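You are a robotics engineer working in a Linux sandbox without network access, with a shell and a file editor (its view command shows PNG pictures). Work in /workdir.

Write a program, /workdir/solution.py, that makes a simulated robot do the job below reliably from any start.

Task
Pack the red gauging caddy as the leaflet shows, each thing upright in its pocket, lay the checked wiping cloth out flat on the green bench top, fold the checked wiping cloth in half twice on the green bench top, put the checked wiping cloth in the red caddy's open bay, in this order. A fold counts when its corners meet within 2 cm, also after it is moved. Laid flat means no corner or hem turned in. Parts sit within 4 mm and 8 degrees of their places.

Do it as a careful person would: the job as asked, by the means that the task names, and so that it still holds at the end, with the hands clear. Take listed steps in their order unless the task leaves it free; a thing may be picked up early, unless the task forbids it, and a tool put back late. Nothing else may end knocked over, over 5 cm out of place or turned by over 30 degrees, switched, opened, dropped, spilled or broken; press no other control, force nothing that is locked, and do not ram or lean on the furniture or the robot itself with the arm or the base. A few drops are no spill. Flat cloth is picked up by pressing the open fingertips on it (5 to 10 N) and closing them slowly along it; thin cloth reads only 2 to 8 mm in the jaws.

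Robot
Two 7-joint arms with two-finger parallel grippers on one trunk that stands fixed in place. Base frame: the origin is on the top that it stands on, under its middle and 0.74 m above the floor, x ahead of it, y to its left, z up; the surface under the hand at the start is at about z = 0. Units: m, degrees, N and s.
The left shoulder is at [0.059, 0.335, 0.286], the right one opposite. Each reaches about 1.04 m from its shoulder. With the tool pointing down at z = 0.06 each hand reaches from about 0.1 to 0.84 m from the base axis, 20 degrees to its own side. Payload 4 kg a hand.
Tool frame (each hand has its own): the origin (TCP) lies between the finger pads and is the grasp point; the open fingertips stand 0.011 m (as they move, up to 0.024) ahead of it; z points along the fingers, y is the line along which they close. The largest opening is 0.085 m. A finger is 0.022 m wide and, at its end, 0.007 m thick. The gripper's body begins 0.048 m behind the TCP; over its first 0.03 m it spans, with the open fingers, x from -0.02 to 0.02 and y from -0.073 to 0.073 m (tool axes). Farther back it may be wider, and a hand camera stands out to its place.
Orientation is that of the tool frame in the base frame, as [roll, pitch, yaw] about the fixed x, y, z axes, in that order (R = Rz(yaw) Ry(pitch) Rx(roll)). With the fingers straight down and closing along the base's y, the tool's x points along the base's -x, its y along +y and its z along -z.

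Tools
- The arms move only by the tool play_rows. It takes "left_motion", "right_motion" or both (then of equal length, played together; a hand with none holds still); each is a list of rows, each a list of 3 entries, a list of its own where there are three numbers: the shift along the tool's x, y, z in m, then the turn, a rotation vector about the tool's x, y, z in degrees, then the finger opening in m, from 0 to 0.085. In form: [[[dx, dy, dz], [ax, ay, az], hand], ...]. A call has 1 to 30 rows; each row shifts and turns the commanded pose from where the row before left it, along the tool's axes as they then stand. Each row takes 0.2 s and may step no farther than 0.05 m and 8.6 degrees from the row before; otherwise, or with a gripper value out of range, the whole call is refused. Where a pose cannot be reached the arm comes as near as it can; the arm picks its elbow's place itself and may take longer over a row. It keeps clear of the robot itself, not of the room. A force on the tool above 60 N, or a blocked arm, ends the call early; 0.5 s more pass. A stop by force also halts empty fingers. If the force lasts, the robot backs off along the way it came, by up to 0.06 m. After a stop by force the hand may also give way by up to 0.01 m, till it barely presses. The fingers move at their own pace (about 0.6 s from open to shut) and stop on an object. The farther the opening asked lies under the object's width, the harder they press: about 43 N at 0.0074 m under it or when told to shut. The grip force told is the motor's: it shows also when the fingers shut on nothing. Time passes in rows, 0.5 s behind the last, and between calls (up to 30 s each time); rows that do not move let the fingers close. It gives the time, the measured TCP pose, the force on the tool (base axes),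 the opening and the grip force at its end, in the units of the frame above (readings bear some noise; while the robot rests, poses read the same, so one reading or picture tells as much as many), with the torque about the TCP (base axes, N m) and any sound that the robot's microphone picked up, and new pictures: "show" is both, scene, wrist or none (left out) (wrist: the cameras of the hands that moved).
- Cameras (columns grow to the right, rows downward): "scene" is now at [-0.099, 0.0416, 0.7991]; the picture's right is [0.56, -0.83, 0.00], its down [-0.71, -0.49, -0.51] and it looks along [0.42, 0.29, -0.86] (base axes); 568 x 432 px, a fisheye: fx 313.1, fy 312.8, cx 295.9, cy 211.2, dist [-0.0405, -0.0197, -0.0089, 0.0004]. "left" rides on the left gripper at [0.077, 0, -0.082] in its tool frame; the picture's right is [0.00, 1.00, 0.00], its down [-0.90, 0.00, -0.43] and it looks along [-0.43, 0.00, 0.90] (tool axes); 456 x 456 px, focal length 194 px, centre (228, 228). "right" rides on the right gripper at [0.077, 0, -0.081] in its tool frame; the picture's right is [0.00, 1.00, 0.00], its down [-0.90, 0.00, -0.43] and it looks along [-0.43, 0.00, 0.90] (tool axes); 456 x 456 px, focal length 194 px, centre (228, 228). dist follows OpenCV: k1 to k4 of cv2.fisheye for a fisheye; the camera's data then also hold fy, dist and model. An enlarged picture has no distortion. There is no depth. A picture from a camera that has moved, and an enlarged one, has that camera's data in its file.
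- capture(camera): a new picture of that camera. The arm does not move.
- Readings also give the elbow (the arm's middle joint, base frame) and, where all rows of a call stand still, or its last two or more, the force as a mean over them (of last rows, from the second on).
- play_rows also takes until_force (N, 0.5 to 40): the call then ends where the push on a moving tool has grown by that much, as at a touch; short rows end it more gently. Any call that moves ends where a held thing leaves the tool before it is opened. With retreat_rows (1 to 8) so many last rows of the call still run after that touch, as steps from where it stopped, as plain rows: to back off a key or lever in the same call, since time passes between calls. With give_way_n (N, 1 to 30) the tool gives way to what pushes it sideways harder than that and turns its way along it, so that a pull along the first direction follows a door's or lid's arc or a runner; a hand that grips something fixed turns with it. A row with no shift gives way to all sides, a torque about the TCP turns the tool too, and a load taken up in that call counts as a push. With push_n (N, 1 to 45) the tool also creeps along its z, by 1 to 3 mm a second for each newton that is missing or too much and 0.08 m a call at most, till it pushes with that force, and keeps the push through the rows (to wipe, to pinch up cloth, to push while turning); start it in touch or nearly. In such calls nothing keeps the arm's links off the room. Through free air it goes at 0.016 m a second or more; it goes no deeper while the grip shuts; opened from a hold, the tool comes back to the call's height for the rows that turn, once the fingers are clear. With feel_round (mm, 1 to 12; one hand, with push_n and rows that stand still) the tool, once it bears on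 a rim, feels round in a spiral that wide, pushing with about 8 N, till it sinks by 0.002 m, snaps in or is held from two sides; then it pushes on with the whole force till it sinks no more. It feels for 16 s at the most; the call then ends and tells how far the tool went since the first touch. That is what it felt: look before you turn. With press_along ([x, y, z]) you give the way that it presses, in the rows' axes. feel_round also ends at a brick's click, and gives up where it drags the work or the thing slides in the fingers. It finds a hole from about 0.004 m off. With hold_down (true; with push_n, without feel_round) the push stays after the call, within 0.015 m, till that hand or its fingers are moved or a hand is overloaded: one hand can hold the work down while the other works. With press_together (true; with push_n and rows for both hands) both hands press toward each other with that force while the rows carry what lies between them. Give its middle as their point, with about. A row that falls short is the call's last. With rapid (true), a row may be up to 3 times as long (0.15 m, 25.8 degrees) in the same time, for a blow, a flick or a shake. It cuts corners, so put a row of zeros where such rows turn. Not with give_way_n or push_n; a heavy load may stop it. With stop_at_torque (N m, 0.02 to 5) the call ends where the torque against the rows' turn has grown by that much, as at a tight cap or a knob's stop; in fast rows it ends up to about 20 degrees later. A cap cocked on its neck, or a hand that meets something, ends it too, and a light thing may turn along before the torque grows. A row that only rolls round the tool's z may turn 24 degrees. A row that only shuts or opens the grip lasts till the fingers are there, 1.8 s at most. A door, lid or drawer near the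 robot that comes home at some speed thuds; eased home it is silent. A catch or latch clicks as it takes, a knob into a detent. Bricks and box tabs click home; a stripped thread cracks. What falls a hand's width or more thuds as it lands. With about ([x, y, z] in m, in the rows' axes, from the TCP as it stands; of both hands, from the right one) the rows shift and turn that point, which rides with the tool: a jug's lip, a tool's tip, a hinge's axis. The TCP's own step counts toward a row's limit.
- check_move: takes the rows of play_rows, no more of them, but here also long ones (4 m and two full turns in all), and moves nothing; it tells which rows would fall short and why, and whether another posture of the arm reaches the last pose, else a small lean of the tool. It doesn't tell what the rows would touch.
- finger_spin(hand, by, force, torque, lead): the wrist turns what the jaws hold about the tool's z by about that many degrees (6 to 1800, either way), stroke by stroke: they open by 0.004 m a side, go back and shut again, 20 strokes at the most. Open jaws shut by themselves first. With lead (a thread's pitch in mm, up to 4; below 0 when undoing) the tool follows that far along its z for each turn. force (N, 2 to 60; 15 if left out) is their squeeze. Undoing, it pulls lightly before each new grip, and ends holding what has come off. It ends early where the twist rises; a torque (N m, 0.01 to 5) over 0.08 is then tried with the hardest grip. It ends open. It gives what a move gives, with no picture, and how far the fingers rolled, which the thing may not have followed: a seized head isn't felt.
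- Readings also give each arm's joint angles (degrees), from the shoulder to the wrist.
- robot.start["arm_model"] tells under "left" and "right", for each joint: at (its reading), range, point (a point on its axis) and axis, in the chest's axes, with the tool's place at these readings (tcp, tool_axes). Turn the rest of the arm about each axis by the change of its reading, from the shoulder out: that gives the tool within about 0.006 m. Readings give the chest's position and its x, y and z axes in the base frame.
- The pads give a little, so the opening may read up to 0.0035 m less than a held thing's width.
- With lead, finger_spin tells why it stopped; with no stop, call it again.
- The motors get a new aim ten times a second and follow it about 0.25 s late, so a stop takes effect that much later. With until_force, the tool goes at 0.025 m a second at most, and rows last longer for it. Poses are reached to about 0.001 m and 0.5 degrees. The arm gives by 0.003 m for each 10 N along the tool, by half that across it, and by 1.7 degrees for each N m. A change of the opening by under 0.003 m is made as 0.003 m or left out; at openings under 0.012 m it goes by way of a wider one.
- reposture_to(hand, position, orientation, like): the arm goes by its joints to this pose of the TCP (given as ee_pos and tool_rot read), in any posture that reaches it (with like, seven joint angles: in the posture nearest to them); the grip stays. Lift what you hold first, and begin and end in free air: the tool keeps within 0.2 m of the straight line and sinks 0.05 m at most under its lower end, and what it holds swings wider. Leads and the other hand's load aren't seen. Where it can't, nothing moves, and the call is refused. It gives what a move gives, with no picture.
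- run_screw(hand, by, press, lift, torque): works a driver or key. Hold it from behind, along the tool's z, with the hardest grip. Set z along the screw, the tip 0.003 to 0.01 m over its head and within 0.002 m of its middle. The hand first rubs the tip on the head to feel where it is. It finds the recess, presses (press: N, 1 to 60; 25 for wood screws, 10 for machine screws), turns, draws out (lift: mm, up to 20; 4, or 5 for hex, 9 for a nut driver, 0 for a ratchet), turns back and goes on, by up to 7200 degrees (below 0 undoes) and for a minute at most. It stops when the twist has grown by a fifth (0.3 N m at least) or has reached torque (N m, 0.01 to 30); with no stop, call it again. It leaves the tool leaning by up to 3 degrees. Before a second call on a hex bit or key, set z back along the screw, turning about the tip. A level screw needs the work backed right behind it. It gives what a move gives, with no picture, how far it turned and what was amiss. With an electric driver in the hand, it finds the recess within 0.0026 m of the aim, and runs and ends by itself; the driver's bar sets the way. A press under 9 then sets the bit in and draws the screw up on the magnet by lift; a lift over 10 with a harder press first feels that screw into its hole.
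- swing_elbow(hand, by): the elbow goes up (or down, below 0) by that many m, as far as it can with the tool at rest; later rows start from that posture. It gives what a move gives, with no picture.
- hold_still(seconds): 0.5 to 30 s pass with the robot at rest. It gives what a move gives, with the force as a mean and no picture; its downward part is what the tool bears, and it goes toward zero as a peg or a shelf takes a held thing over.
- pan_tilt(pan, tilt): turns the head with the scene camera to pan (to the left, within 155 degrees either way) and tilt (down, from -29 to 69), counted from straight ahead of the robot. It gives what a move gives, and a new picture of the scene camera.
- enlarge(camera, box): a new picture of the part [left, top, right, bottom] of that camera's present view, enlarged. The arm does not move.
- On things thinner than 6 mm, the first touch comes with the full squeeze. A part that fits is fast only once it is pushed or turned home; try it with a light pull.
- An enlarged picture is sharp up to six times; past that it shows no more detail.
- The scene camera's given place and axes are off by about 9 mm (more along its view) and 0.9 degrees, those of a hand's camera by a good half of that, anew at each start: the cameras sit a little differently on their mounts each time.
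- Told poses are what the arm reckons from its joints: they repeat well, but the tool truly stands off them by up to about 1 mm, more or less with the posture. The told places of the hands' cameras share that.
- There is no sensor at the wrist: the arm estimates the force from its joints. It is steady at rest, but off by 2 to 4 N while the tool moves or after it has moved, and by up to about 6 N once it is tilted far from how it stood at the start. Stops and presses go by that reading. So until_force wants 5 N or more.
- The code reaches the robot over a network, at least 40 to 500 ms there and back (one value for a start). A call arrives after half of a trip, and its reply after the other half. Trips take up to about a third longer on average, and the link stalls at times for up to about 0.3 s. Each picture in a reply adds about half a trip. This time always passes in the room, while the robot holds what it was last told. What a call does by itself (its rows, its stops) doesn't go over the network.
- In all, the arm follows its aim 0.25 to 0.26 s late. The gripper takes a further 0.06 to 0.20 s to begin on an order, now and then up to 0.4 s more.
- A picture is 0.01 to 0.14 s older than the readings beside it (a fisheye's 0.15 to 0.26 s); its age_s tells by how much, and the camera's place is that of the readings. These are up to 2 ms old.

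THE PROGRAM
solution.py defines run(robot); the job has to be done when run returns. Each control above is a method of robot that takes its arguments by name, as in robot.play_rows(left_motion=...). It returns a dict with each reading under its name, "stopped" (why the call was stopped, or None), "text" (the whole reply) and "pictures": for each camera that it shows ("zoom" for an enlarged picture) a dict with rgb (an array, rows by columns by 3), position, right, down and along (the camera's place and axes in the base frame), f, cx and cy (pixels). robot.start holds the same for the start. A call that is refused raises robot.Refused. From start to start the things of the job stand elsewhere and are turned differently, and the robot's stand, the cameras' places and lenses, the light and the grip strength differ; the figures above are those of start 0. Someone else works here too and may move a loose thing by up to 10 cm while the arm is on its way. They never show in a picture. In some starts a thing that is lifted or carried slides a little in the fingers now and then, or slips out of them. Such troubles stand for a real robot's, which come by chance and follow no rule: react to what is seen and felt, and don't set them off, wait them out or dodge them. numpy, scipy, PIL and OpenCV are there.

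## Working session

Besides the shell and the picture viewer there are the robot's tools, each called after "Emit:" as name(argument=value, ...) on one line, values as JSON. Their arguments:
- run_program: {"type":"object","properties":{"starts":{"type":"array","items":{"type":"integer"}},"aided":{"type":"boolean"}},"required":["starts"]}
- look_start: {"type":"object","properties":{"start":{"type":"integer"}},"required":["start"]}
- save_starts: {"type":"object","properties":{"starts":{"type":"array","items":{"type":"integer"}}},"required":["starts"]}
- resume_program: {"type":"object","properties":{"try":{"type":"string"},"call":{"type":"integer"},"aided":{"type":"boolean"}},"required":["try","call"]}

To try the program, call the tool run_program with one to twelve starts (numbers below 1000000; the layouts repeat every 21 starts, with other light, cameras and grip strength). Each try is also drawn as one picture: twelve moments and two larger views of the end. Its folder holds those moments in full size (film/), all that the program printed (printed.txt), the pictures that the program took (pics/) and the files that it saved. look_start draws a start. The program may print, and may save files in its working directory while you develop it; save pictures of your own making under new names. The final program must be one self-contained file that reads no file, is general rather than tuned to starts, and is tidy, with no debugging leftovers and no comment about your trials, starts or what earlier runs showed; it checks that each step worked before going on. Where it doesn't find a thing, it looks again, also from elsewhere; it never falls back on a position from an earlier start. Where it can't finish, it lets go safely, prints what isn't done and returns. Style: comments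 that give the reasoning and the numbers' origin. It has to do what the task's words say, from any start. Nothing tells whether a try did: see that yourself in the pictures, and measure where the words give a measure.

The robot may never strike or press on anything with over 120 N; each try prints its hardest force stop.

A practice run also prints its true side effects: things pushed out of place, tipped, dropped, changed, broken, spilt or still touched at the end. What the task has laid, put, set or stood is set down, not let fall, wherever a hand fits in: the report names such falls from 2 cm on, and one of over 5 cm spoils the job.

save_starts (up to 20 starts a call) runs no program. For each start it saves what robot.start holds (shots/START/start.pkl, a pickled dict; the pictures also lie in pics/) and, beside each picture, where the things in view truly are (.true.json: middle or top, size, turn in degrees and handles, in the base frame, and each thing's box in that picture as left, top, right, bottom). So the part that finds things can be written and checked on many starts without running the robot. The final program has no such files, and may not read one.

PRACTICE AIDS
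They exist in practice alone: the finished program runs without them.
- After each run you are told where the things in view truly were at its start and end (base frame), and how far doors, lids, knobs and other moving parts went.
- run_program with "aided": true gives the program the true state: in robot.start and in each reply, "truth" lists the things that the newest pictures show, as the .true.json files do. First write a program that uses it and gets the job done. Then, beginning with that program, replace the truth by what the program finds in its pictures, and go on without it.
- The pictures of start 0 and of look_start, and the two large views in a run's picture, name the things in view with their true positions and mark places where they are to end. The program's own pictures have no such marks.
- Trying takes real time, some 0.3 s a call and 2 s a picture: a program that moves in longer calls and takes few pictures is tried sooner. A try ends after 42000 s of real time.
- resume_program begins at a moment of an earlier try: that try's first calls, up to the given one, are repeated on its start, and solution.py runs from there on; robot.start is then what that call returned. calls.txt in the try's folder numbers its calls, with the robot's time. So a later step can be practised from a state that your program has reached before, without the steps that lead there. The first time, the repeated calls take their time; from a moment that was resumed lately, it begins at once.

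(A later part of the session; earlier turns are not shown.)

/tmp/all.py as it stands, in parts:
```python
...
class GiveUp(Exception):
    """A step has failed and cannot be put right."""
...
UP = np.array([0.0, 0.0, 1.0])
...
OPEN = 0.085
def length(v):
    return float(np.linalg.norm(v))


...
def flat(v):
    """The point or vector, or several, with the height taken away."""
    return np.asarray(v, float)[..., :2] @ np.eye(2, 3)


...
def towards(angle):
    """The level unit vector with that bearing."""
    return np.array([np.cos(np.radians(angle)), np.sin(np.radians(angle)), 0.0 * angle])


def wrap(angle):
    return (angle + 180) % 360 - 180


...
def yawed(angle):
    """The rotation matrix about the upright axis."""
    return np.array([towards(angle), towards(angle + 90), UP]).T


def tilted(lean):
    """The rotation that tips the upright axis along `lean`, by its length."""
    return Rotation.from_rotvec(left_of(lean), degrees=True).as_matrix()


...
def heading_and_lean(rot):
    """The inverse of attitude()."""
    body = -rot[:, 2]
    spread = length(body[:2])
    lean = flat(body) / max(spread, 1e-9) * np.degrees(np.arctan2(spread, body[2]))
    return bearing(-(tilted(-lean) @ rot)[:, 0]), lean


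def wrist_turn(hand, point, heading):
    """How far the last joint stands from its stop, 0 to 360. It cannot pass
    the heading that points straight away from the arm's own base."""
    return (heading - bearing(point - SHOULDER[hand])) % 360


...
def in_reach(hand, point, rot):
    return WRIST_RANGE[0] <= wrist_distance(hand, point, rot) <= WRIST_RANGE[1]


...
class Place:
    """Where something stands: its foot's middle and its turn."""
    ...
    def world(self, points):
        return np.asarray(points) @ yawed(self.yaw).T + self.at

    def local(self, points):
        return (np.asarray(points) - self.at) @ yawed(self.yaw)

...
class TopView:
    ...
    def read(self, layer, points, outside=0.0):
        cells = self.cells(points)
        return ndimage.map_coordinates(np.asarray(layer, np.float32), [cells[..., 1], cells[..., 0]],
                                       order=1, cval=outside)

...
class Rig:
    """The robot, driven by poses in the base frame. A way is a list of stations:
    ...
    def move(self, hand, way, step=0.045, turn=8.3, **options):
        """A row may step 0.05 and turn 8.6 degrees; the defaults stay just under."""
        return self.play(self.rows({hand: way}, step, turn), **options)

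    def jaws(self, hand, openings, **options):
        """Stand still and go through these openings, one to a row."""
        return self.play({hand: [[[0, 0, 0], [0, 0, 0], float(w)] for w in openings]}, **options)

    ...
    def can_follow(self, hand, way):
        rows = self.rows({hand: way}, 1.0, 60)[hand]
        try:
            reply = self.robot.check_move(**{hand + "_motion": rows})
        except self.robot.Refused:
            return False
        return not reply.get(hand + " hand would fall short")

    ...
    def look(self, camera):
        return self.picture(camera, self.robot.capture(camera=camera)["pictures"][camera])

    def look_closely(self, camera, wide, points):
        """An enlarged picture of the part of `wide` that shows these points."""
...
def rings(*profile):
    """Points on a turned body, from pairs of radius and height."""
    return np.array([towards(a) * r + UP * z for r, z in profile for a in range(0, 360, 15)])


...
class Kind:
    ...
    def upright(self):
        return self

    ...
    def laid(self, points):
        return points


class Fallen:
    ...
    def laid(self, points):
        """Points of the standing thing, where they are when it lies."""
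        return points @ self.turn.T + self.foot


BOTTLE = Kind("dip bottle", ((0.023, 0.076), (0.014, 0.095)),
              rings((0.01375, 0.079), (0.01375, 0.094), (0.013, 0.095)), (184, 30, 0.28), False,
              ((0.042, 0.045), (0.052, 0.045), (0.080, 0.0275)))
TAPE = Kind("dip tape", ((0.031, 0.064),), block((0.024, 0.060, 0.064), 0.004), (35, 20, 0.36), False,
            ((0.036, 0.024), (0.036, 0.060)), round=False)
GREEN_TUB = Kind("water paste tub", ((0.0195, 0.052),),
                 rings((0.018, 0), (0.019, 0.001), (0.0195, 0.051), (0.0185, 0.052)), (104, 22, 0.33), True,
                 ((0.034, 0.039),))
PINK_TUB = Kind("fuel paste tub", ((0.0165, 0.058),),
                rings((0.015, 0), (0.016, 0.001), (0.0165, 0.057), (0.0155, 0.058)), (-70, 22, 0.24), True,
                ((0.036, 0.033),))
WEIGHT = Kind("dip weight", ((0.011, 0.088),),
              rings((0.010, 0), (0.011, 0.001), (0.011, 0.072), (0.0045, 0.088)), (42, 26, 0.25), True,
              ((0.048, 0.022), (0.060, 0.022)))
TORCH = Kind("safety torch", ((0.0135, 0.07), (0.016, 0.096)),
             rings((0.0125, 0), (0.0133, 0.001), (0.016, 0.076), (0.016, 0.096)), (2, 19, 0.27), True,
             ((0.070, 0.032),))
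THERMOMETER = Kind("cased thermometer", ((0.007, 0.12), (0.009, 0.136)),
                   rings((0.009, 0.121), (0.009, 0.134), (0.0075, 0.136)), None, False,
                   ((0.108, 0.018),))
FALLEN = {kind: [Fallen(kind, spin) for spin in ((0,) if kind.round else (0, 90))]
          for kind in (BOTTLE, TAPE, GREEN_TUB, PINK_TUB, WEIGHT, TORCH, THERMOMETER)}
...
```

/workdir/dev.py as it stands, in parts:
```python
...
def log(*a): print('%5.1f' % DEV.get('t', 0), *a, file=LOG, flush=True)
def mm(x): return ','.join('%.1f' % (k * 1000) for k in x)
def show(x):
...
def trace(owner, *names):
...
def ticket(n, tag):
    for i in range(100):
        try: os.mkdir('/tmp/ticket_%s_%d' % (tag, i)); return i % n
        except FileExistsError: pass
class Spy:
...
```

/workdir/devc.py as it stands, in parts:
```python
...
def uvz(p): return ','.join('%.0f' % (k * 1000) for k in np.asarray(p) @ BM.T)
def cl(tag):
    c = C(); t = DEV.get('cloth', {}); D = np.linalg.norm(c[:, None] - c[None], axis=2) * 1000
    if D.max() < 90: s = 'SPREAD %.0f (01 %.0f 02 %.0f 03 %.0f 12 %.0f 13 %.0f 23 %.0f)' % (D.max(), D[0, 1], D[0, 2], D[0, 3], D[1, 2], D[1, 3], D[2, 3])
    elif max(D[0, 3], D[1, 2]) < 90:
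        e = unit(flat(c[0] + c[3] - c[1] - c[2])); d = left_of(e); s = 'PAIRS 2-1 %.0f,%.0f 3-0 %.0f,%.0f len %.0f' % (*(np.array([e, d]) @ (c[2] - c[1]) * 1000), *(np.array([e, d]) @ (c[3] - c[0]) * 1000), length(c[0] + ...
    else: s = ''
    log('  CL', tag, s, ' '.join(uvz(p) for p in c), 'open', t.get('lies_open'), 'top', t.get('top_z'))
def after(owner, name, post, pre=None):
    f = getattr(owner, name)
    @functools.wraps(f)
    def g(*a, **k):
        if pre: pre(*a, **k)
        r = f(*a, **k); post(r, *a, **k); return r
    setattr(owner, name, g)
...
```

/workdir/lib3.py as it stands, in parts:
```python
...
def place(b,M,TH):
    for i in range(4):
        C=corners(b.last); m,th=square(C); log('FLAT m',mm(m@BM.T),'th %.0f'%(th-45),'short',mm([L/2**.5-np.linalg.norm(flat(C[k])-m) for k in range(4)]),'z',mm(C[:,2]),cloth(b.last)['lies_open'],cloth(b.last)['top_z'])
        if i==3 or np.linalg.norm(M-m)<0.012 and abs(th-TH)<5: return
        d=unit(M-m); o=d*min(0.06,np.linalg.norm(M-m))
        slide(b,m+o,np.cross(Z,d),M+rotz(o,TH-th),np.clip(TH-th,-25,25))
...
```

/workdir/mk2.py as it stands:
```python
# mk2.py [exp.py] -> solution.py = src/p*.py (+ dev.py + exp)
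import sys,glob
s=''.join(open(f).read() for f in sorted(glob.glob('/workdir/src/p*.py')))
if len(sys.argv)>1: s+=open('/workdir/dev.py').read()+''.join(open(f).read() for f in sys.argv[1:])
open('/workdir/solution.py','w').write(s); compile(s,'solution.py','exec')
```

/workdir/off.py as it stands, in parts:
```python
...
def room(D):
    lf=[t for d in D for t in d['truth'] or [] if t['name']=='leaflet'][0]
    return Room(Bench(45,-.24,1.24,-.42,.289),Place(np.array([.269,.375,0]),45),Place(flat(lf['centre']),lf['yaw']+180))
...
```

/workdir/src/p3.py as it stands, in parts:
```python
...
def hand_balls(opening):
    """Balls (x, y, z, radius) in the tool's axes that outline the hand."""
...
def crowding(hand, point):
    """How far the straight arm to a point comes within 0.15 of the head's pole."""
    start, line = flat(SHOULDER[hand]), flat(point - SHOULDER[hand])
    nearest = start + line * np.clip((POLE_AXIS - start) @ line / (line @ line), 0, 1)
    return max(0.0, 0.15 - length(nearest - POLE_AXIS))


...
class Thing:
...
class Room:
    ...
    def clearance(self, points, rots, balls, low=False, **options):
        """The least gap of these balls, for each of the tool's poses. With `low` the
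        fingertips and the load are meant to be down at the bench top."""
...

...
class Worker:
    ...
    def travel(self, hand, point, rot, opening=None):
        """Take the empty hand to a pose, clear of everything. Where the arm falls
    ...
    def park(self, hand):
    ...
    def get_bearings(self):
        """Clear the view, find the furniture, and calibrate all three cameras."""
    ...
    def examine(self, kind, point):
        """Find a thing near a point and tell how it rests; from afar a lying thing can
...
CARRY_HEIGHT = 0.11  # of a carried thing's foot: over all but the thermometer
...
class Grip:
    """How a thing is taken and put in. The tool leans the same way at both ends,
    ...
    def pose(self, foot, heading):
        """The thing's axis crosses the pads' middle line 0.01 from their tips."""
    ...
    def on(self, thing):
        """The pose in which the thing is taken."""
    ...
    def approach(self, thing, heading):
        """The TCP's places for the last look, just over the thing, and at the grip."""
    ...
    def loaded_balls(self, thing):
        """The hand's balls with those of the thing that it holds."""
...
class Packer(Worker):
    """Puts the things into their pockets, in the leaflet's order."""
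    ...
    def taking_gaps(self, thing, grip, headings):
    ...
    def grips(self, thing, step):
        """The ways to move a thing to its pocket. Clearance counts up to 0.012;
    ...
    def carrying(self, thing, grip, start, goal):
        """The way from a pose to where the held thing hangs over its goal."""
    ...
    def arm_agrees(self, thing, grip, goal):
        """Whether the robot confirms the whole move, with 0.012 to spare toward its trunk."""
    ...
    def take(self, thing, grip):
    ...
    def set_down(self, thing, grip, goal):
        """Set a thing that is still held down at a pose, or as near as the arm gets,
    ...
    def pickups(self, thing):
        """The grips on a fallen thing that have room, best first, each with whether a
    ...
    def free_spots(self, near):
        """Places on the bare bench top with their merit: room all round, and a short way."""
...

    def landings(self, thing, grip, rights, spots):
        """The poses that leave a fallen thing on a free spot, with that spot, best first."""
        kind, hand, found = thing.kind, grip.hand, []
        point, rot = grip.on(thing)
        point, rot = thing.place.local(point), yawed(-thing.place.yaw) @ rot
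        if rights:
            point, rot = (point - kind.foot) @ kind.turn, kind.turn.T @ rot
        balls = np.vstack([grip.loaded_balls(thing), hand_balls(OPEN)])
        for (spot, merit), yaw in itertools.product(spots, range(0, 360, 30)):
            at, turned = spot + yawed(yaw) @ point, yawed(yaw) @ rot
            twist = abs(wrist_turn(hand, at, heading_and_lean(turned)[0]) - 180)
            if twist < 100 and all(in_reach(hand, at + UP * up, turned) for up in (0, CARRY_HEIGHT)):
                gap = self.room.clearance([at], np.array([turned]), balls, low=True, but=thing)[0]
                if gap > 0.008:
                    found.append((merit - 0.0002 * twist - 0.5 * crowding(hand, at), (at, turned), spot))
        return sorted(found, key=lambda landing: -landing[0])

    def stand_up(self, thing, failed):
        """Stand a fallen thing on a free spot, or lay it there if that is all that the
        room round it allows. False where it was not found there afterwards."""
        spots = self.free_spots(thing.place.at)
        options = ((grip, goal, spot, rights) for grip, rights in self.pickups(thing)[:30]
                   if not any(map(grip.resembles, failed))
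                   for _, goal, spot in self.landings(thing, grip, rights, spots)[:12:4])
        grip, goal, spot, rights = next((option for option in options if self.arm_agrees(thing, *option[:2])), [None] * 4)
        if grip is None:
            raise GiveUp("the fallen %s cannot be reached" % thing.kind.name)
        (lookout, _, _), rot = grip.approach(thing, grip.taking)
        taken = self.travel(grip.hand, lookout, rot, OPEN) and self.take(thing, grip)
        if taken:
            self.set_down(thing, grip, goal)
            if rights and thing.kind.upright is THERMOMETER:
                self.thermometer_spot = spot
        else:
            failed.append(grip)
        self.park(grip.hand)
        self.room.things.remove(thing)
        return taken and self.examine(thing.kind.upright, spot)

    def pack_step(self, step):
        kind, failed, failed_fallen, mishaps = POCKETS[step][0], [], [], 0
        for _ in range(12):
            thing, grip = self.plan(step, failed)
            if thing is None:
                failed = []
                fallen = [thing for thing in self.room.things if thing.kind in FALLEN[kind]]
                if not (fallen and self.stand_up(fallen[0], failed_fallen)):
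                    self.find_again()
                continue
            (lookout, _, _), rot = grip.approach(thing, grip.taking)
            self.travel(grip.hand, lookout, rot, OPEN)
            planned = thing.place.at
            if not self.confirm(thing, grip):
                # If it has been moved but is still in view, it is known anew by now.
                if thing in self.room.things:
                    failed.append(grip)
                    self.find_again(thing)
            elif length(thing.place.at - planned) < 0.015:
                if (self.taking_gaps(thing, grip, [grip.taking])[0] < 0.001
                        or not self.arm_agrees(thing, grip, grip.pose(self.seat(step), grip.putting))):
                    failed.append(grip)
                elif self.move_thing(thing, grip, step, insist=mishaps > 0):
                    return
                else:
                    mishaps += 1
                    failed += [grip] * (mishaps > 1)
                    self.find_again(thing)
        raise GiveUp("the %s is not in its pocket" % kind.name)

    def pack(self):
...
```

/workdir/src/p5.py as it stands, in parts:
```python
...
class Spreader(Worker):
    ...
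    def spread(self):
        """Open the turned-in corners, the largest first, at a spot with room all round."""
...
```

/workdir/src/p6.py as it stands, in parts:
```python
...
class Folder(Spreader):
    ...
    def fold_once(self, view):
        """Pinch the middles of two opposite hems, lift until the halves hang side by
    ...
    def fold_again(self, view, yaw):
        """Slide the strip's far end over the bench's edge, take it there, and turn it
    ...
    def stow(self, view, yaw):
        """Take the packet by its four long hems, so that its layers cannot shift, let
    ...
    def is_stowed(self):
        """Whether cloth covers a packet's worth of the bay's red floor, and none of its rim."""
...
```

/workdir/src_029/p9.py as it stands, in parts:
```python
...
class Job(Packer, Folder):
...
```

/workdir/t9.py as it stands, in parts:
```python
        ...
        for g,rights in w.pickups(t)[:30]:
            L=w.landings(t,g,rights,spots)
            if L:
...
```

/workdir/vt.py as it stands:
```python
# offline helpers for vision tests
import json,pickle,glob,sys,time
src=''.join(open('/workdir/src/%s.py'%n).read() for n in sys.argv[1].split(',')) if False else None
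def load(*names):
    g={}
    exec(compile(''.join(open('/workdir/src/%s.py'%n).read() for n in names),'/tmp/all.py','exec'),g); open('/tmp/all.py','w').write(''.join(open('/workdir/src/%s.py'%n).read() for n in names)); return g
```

```bash
cd /workdir && python - <<'E'
def sub(f,a,b,n=1):
    s=open(f).read(); assert s.count(a)==1,(f,a,s.count(a)); open(f,'w').write(s.replace(a,b))
def between(f,a,b,new):
    s=open(f).read(); i=s.index(a); j=s.index(b,i); open(f,'w').write(s[:i]+new+s[j:])
f='src/p3.py'
between(f,'    def landings(self','    def pack_step','''    def landings(self, thing, grip, rights, spots):
        """Up to three poses, each with its spot, that leave a fallen thing standing,
        or lying so that it can be stood up next."""
        kind, hand, found = thing.kind, grip.hand, []
        start = grip.on(thing)
        point, rot = thing.place.local(start[0]), yawed(-thing.place.yaw) @ start[1]
        if rights:
            point, rot = (point - kind.foot) @ kind.turn, kind.turn.T @ rot
        for (spot, merit), yaw in itertools.product(spots, range(0, 360, 30)):
            at, turned = spot + yawed(yaw) @ point, yawed(yaw) @ rot
            twist = abs(wrist_turn(hand, at, heading_and_lean(turned)[0]) - 180)
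            if twist < (100 if rights else 140) and all(in_reach(hand, at + UP * up, turned) for up in (0, CARRY_HEIGHT)):
                found.append((merit - 0.0002 * twist - 0.5 * crowding(hand, at), (at, turned), Place(spot, yaw)))
        balls, following = grip.loaded_balls(thing), Grip(hand, *kind.grips[0], 0.008, -15)

        def has_room(goal, place):
            if self.room.clearance([goal[0]], goal[1][None], np.vstack([balls, hand_balls(OPEN)]), low=True, but=thing) < 0.008:
                return False
            if not rights and self.taking_gaps(Thing(kind, place), following, [place.yaw + 180]) < 0.008:
                return False
            points, rots, _ = zip(*self.carrying(thing, grip, (start[0] + UP * CARRY_HEIGHT, start[1]), goal))
            return self.room.clearance(points, np.array(rots), balls, but=thing).min() > 0.008

        found.sort(key=lambda landing: -landing[0])
        return itertools.islice(((goal, place.at) for _, goal, place in found[:120:2] if has_room(goal, place)), 3)

    def stand_up(self, thing, failed):
        """Stand a fallen thing on a free spot, or lay it there if that is all that the
        room round it allows. False where it was not found there afterwards."""
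        spots = self.free_spots(thing.place.at)
        options = ((grip, goal, spot, rights) for grip, rights in self.pickups(thing)[:30]
                   if not any(map(grip.resembles, failed)) for goal, spot in self.landings(thing, grip, rights, spots))
        grip, goal, spot, rights = next((option for option in options if self.arm_agrees(thing, *option[:2])), [None] * 4)
        if grip is None:
            raise GiveUp("the fallen %s cannot be reached" % thing.kind.name)
        (lookout, _, _), rot = grip.approach(thing, grip.taking)
        taken = self.travel(grip.hand, lookout, rot, OPEN) and self.take(thing, grip)
        if taken:
            self.set_down(thing, grip, goal)
            if rights and thing.kind.upright is THERMOMETER:
                self.thermometer_spot = spot
        else:
            failed.append(grip)
        self.park(grip.hand)
        self.room.things.remove(thing)
        return taken and self.examine(thing.kind.upright, spot)

''')
s=open('t9.py').read()
s=s.replace("L=w.landings(t,g,rights,spots)","L=[(0,)+x for x in w.landings(t,g,rights,spots)]")
open('t9.py','w').write(s)
E
python t9.py | tail -22 | cut -c1-130
```

```text
0 te tub relay l0 n3 d0.15 g11 | te tub UP r-15 n3 d0.39 g29 | bottle relay r15 n3 d0.30 g33 3.6
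1 bottle relay l0 n3 d0.27 g20 | te tub UP l-15 n3 d0.13 g50 | te tub relay l-15 n3 d0.21 g22 1.4
2 te tub relay r0 n3 d0.14 g43 | te tub relay l0 n3 d0.15 g24 |  torch relay l0 n3 d0.17 g27 1.7
4  torch UP r-15 n1 d0.38 g10 | bottle NONE | weight relay r-15 n3 d0.14 g18 3.9
5 p tape relay r0 n3 d0.28 g31 | te tub UP l-15 n3 d0.13 g44 |  torch relay l-28 n3 d0.15 g28 1.5
6  torch UP l-15 n3 d0.19 g49 | te tub UP l-28 n3 d0.15 g26 | weight UP l-15 n3 d0.23 g57 1.5
7  torch NONE | weight relay r0 n3 d0.12 g61 | bottle UP l-15 n3 d0.33 g26 2.0
8 bottle UP r-15 n3 d0.13 g38 |  torch UP l-15 n3 d0.21 g51 | te tub UP r-15 n3 d0.23 g28 3.0
9  torch UP r-15 n2 d0.17 g26 | weight UP l-28 n3 d0.15 g35 | p tape UP r-15 n3 d0.34 g15 6.5
10  torch UP l40 n3 d0.14 g46 | ometer relay r40 n3 d0.20 g39 | te tub relay l-28 n3 d0.31 g60 3.4
11 te tub relay r40 n3 d0.17 g21 | te tub UP l-15 n3 d0.23 g32 | p tape UP l40 n3 d0.34 g31 2.5
12 ometer relay r-15 n3 d0.17 g23 | bottle relay l0 n3 d0.24 g32 | ometer UP r-15 n3 d0.17 g14 1.5
13 p tape relay r0 n3 d0.15 g16 |  torch relay r0 n3 d0.15 g50 | bottle relay l-15 n3 d0.29 g27 1.4
14 bottle relay r0 n3 d0.38 g39 |  torch relay l0 n3 d0.14 g56 | bottle UP l-15 n3 d0.36 g14 1.4
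15 te tub UP l52 n3 d0.22 g20 | te tub UP r-15 n3 d0.33 g27 | te tub relay l-28 n3 d0.16 g17 3.6
16 te tub relay l15 n3 d0.16 g22 | te tub UP r-15 n3 d0.25 g30 | bottle relay r40 n1 d0.26 g20 7.6
17 te tub UP r-15 n3 d0.34 g22 | te tub relay r0 n3 d0.18 g59 |  torch relay l0 n3 d0.13 g20 1.5
19 ometer relay r0 n3 d0.12 g43 |  torch relay r40 n3 d0.22 g13 | bottle UP l40 n3 d0.16 g18 1.3
20 te tub relay r15 n3 d0.31 g53 |  torch relay r0 n3 d0.13 g66 | weight UP r-15 n1 d0.41 g11 4.6
24 te tub relay r0 n3 d0.30 g26 | te tub relay r0 n3 d0.28 g25 | weight UP l-15 n3 d0.17 g34 1.6
39 ometer relay r-15 n1 d0.37 g30 | p tape relay r0 n3 d0.35 g27 | te tub UP r-15 n3 d0.22 g10 3.1
{'relay': 34, 'UP': 27, 'NONE': 2}
```

```bash
cd /workdir && sed -i 's/balls, but=thing).min() > 0.008/balls, but=thing).min() > 0.002/' src/p3.py && cat >> devc.py <<'E'
# ---- recovery hooks
def true_of(thing):
    T = [t for t in DEV.get('now', []) if t['name'] == thing.kind.name]
    c = thing.place.world(thing.kind.laid(UP * thing.kind.upright.height / 2))
    if not T: return 'no truth'
    t = min(T, key=lambda t: length(c - t['centre'])); return 'err %s tilt %s yaw %s' % (mm(c - t['centre']), t['tilt'], t['yaw'])
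def name_of(k): return k.name + ('/F%d' % FALLEN[k.upright].index(k) if k.fallen else '')
_seen = Spy.seen
def seen(s, r):
    if r.get('truth'): DEV['now'] = r['truth']
    _seen(s, r)
Spy.seen = seen
def strays_log(r, s, view, kind):
    if view.cell < .0007: log('   strays #%d' % DEV['n'], ' | '.join('%s %.3f y%.0f' % (name_of(t.kind)[-6:], sh, wrap(t.place.yaw)) for sh, t in sorted(r, key=lambda x: -x[0])[:4]))
after(Worker, 'strays', strays_log)
after(Worker, 'examine', lambda r, s, kind, p: log('examine', kind.name, mm(p), r, *((name_of(s.room.things[-1].kind), show(s.room.things[-1].place), true_of(s.room.things[-1])) if r else ())))
after(Packer, 'set_down', lambda r, s, thing, grip, goal: log('set_down', mm(goal[0]), 'heading %.0f lean %.0f' % (heading_and_lean(goal[1])[0], length(heading_and_lean(goal[1])[1])), np.round(s.rig.last[grip.hand + '_joint angles'])))
trace(Packer, 'stand_up')
def pinch_pictures(r, s, hand, p, rot, w):
    if DEV.get('tag') == 'fold_once':
        s.rig.look_closely(hand, s.rig.look(hand), flat(p) + rings((0.11, 0))); cl('pinched %s #%d tip %s' % (hand, DEV['n'], uvz(s.rig.pose(hand)[0] + s.rig.pose(hand)[1][:, 2] * .024)))
after(Spreader, 'pinch', pinch_pictures)
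def drops(todo, seed):
    rng = np.random.default_rng(seed); _take = Packer.take
    def take(self, thing, grip):
        r = _take(self, thing, grip); mode = todo.pop(thing.kind, None) if r else None
        if mode is None: return r
        rig, hand = self.rig, grip.hand; point, rot = rig.pose(hand); balls = np.vstack([grip.loaded_balls(thing), hand_balls(OPEN)])
        for _ in range(300):
            way = rng.uniform(0, 360) if mode == 'any' else thing.place.yaw + 180 * rng.integers(2) + 90 * (mode == 'side')
            turned = tilted(towards(way) * (72 if mode == 'side' else 58)) @ rot; at = point + flat(rng.normal(0, .04, 3))
            low = at - UP * ((at + balls[:, :3] @ turned.T)[:, 2] - balls[:, 3]).min() + UP * .015
            W = [(at + UP * .04, rot, None), (at + UP * .04, turned, None), (low, turned, None)]
            if (self.room.clearance([w[0] for w in W], np.array([w[1] for w in W]), balls, but=thing).min() > .012 and 40 < wrist_turn(hand, at, heading_and_lean(turned)[0]) < 320
                    and length(heading_and_lean(turned)[1]) < 80 and all(in_reach(hand, w[0], w[1]) for w in W) and rig.can_follow(hand, W)):
                rig.move(hand, W); rig.jaws(hand, [OPEN] * 4); rig.move(hand, [(low + UP * .12, turned, None), (at + UP * .06, rot, 0.0)]); rig.jaws(hand, [0.0] * 2)
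                log('DROPPED', thing.kind.name, mode, 'top toward %.0f' % wrap(way + 0), mm(low)); return True
        log('NO DROP'); return r
    Packer.take = take
E
cat > x2.py <<'E'
def run(robot):
    v = ticket(12, 'x30')
    B, T, G, P, W, L, H = BOTTLE, TAPE, GREEN_TUB, PINK_TUB, WEIGHT, TORCH, THERMOMETER
    drops([{B: 'any', G: 'any'}, {B: 'any', W: 'any'}, {T: 'flat', P: 'any'}, {T: 'side', L: 'any'}, {G: 'any', H: 'any'}, {P: 'any', H: 'any'},
           {W: 'any', L: 'any'}, {H: 'any'}, {T: 'flat', G: 'any'}, {T: 'side', W: 'any'}, {B: 'any', P: 'any'}, {L: 'any', H: 'any'}][v], v)
    log('VAR', v)
    rig = DEV['rig'] = Rig(Spy(robot)); w = DEV['worker'] = Job(rig)
    try:
        w.get_bearings()
        try: w.pack(); log('PACKED')
        except GiveUp as e: log('GIVEUP', e)
        except Exception: log(traceback.format_exc())
        w.park('right'); w.park('left')
        view, yaw = w.fold_once(w.spread())
        w.stow(*w.fold_again(view, yaw)); w.is_stowed(); w.park('left'); log('DONE')
    except GiveUp as e: log('GIVEUP', e)
    except Exception: log(traceback.format_exc())
    log('real', time.time() - T0)
E
sed -i 's/^LAYING=.*; w.park/w.park/' fake.py; python mk2.py devc.py x2.py && python fake.py | tail -40 | cut -c1-150
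```

```text
 60.7   fills True 0.6,1.5,1.5,1.3 beyond 0.4
 68.0   pinch left 915,176,0 w 2.5
 68.0   CL pinched left #40 tip 916,176,3  873,330,0 575,223,0 683,-74,0 980,33,0 open 1 top 0
 68.0   hem left sides [1 1] pinch - true middle -12.4,-1.9 hem len 316 [0 0 0 0 0 0 0]
 77.9   pinch right 643,77,0 w 2.5
 77.9   CL pinched right #49 tip 644,77,7  873,330,0 575,223,0 683,-74,0 980,33,0 open 1 top 0
 77.9   hem right sides [1 1] pinch - true middle 14.4,-2.0 hem len 316 [0 0 0 0 0 0 0]
 81.8   CL both  873,330,0 575,223,0 683,-74,0 980,33,0 open 1 top 0
 87.3   CL both  873,330,0 575,223,0 683,-74,0 980,33,0 open 1 top 0
 87.3    NEAR right caddy 10
 88.8   CL both  929,168,0 618,113,0 647,-48,0 958,7,0 open 1 top 0
 90.7   CL both  929,168,0 618,113,0 647,-48,0 958,7,0 open 1 top 0
 94.2   CL both  922,207,0 611,152,0 640,-8,0 951,47,0 open 1 top 0
102.8 see #58 area 0.52 mid 781,99,0 edge 289.7 byaw 45.0 edge err 0.7
102.8   CL seen  922,207,0 611,152,0 640,-8,0 951,47,0 open 1 top 0
102.8 == fold_again
102.8   rect 781,99,0 yaw 10.0 true in rect 158,82 -158,82 -158,-81 158,-81
102.8   fills True 1.1,1.0,1.4,1.0 beyond 0.6
114.5   slide 781,99,0 [('760,100,0', 80), ('735,150,0', 80)]
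116.8 see #66 area 0.48 mid 735,139,0 edge 289.7 byaw 45.0 edge err 0.7
116.8   CL seen  660,311,0 647,-5,0 810,-12,0 823,304,0 open 1 top 0
116.8   rect 735,150,0 yaw 87.6 true in rect 158,82 -158,82 -158,-81 158,-81
116.8   fills True 0.5,0.6,1.0,0.5 beyond 0.4
125.4   overhang 769,291,2 w 2.5 True F [0. 0. 0.] tip 769,291,2
125.4   CL gripped  660,311,0 647,-5,0 810,-12,0 823,304,0 open 1 top 0
139.8 see #76 area 0.27 mid 732,71,0 edge 289.7 byaw 45.0 edge err 0.7
139.8   CL seen  654,155,0 647,-7,0 810,-14,0 817,149,0 open 1 top 0
139.8 == stow
139.8   rect 732,71,0 yaw 87.6 true in rect 81,82 -82,82 -82,-81 81,-81
139.8   fills True 1.1,1.0,1.3,0.3 beyond 0.5
150.7   slide 732,71,0 [('710,181,0', 90), ('710,231,0', 90)]
153.8 see #84 area 0.23 mid 711,218,0 edge 289.7 byaw 45.0 edge err 0.7
153.8   CL seen  623,156,0 785,143,0 798,306,0 636,319,0 open 1 top 0
153.8   rect 711,231,0 yaw 175.4 true in rect 82,82 -81,82 -82,-81 81,-81
153.8   fills True 0.6,1.0,0.4,0.3 beyond 0.7
162.0   overhang 734,291,4 w 2.5 True F [0. 0. 0.] tip 734,291,4
162.0   CL gripped  623,156,0 785,143,0 798,306,0 636,319,0 open 1 top 0
181.7 stowed (np.float32(0.0), np.float32(0.0))
181.7   CL END  623,156,0 785,143,0 798,306,0 636,319,0 open 1 top 0
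```

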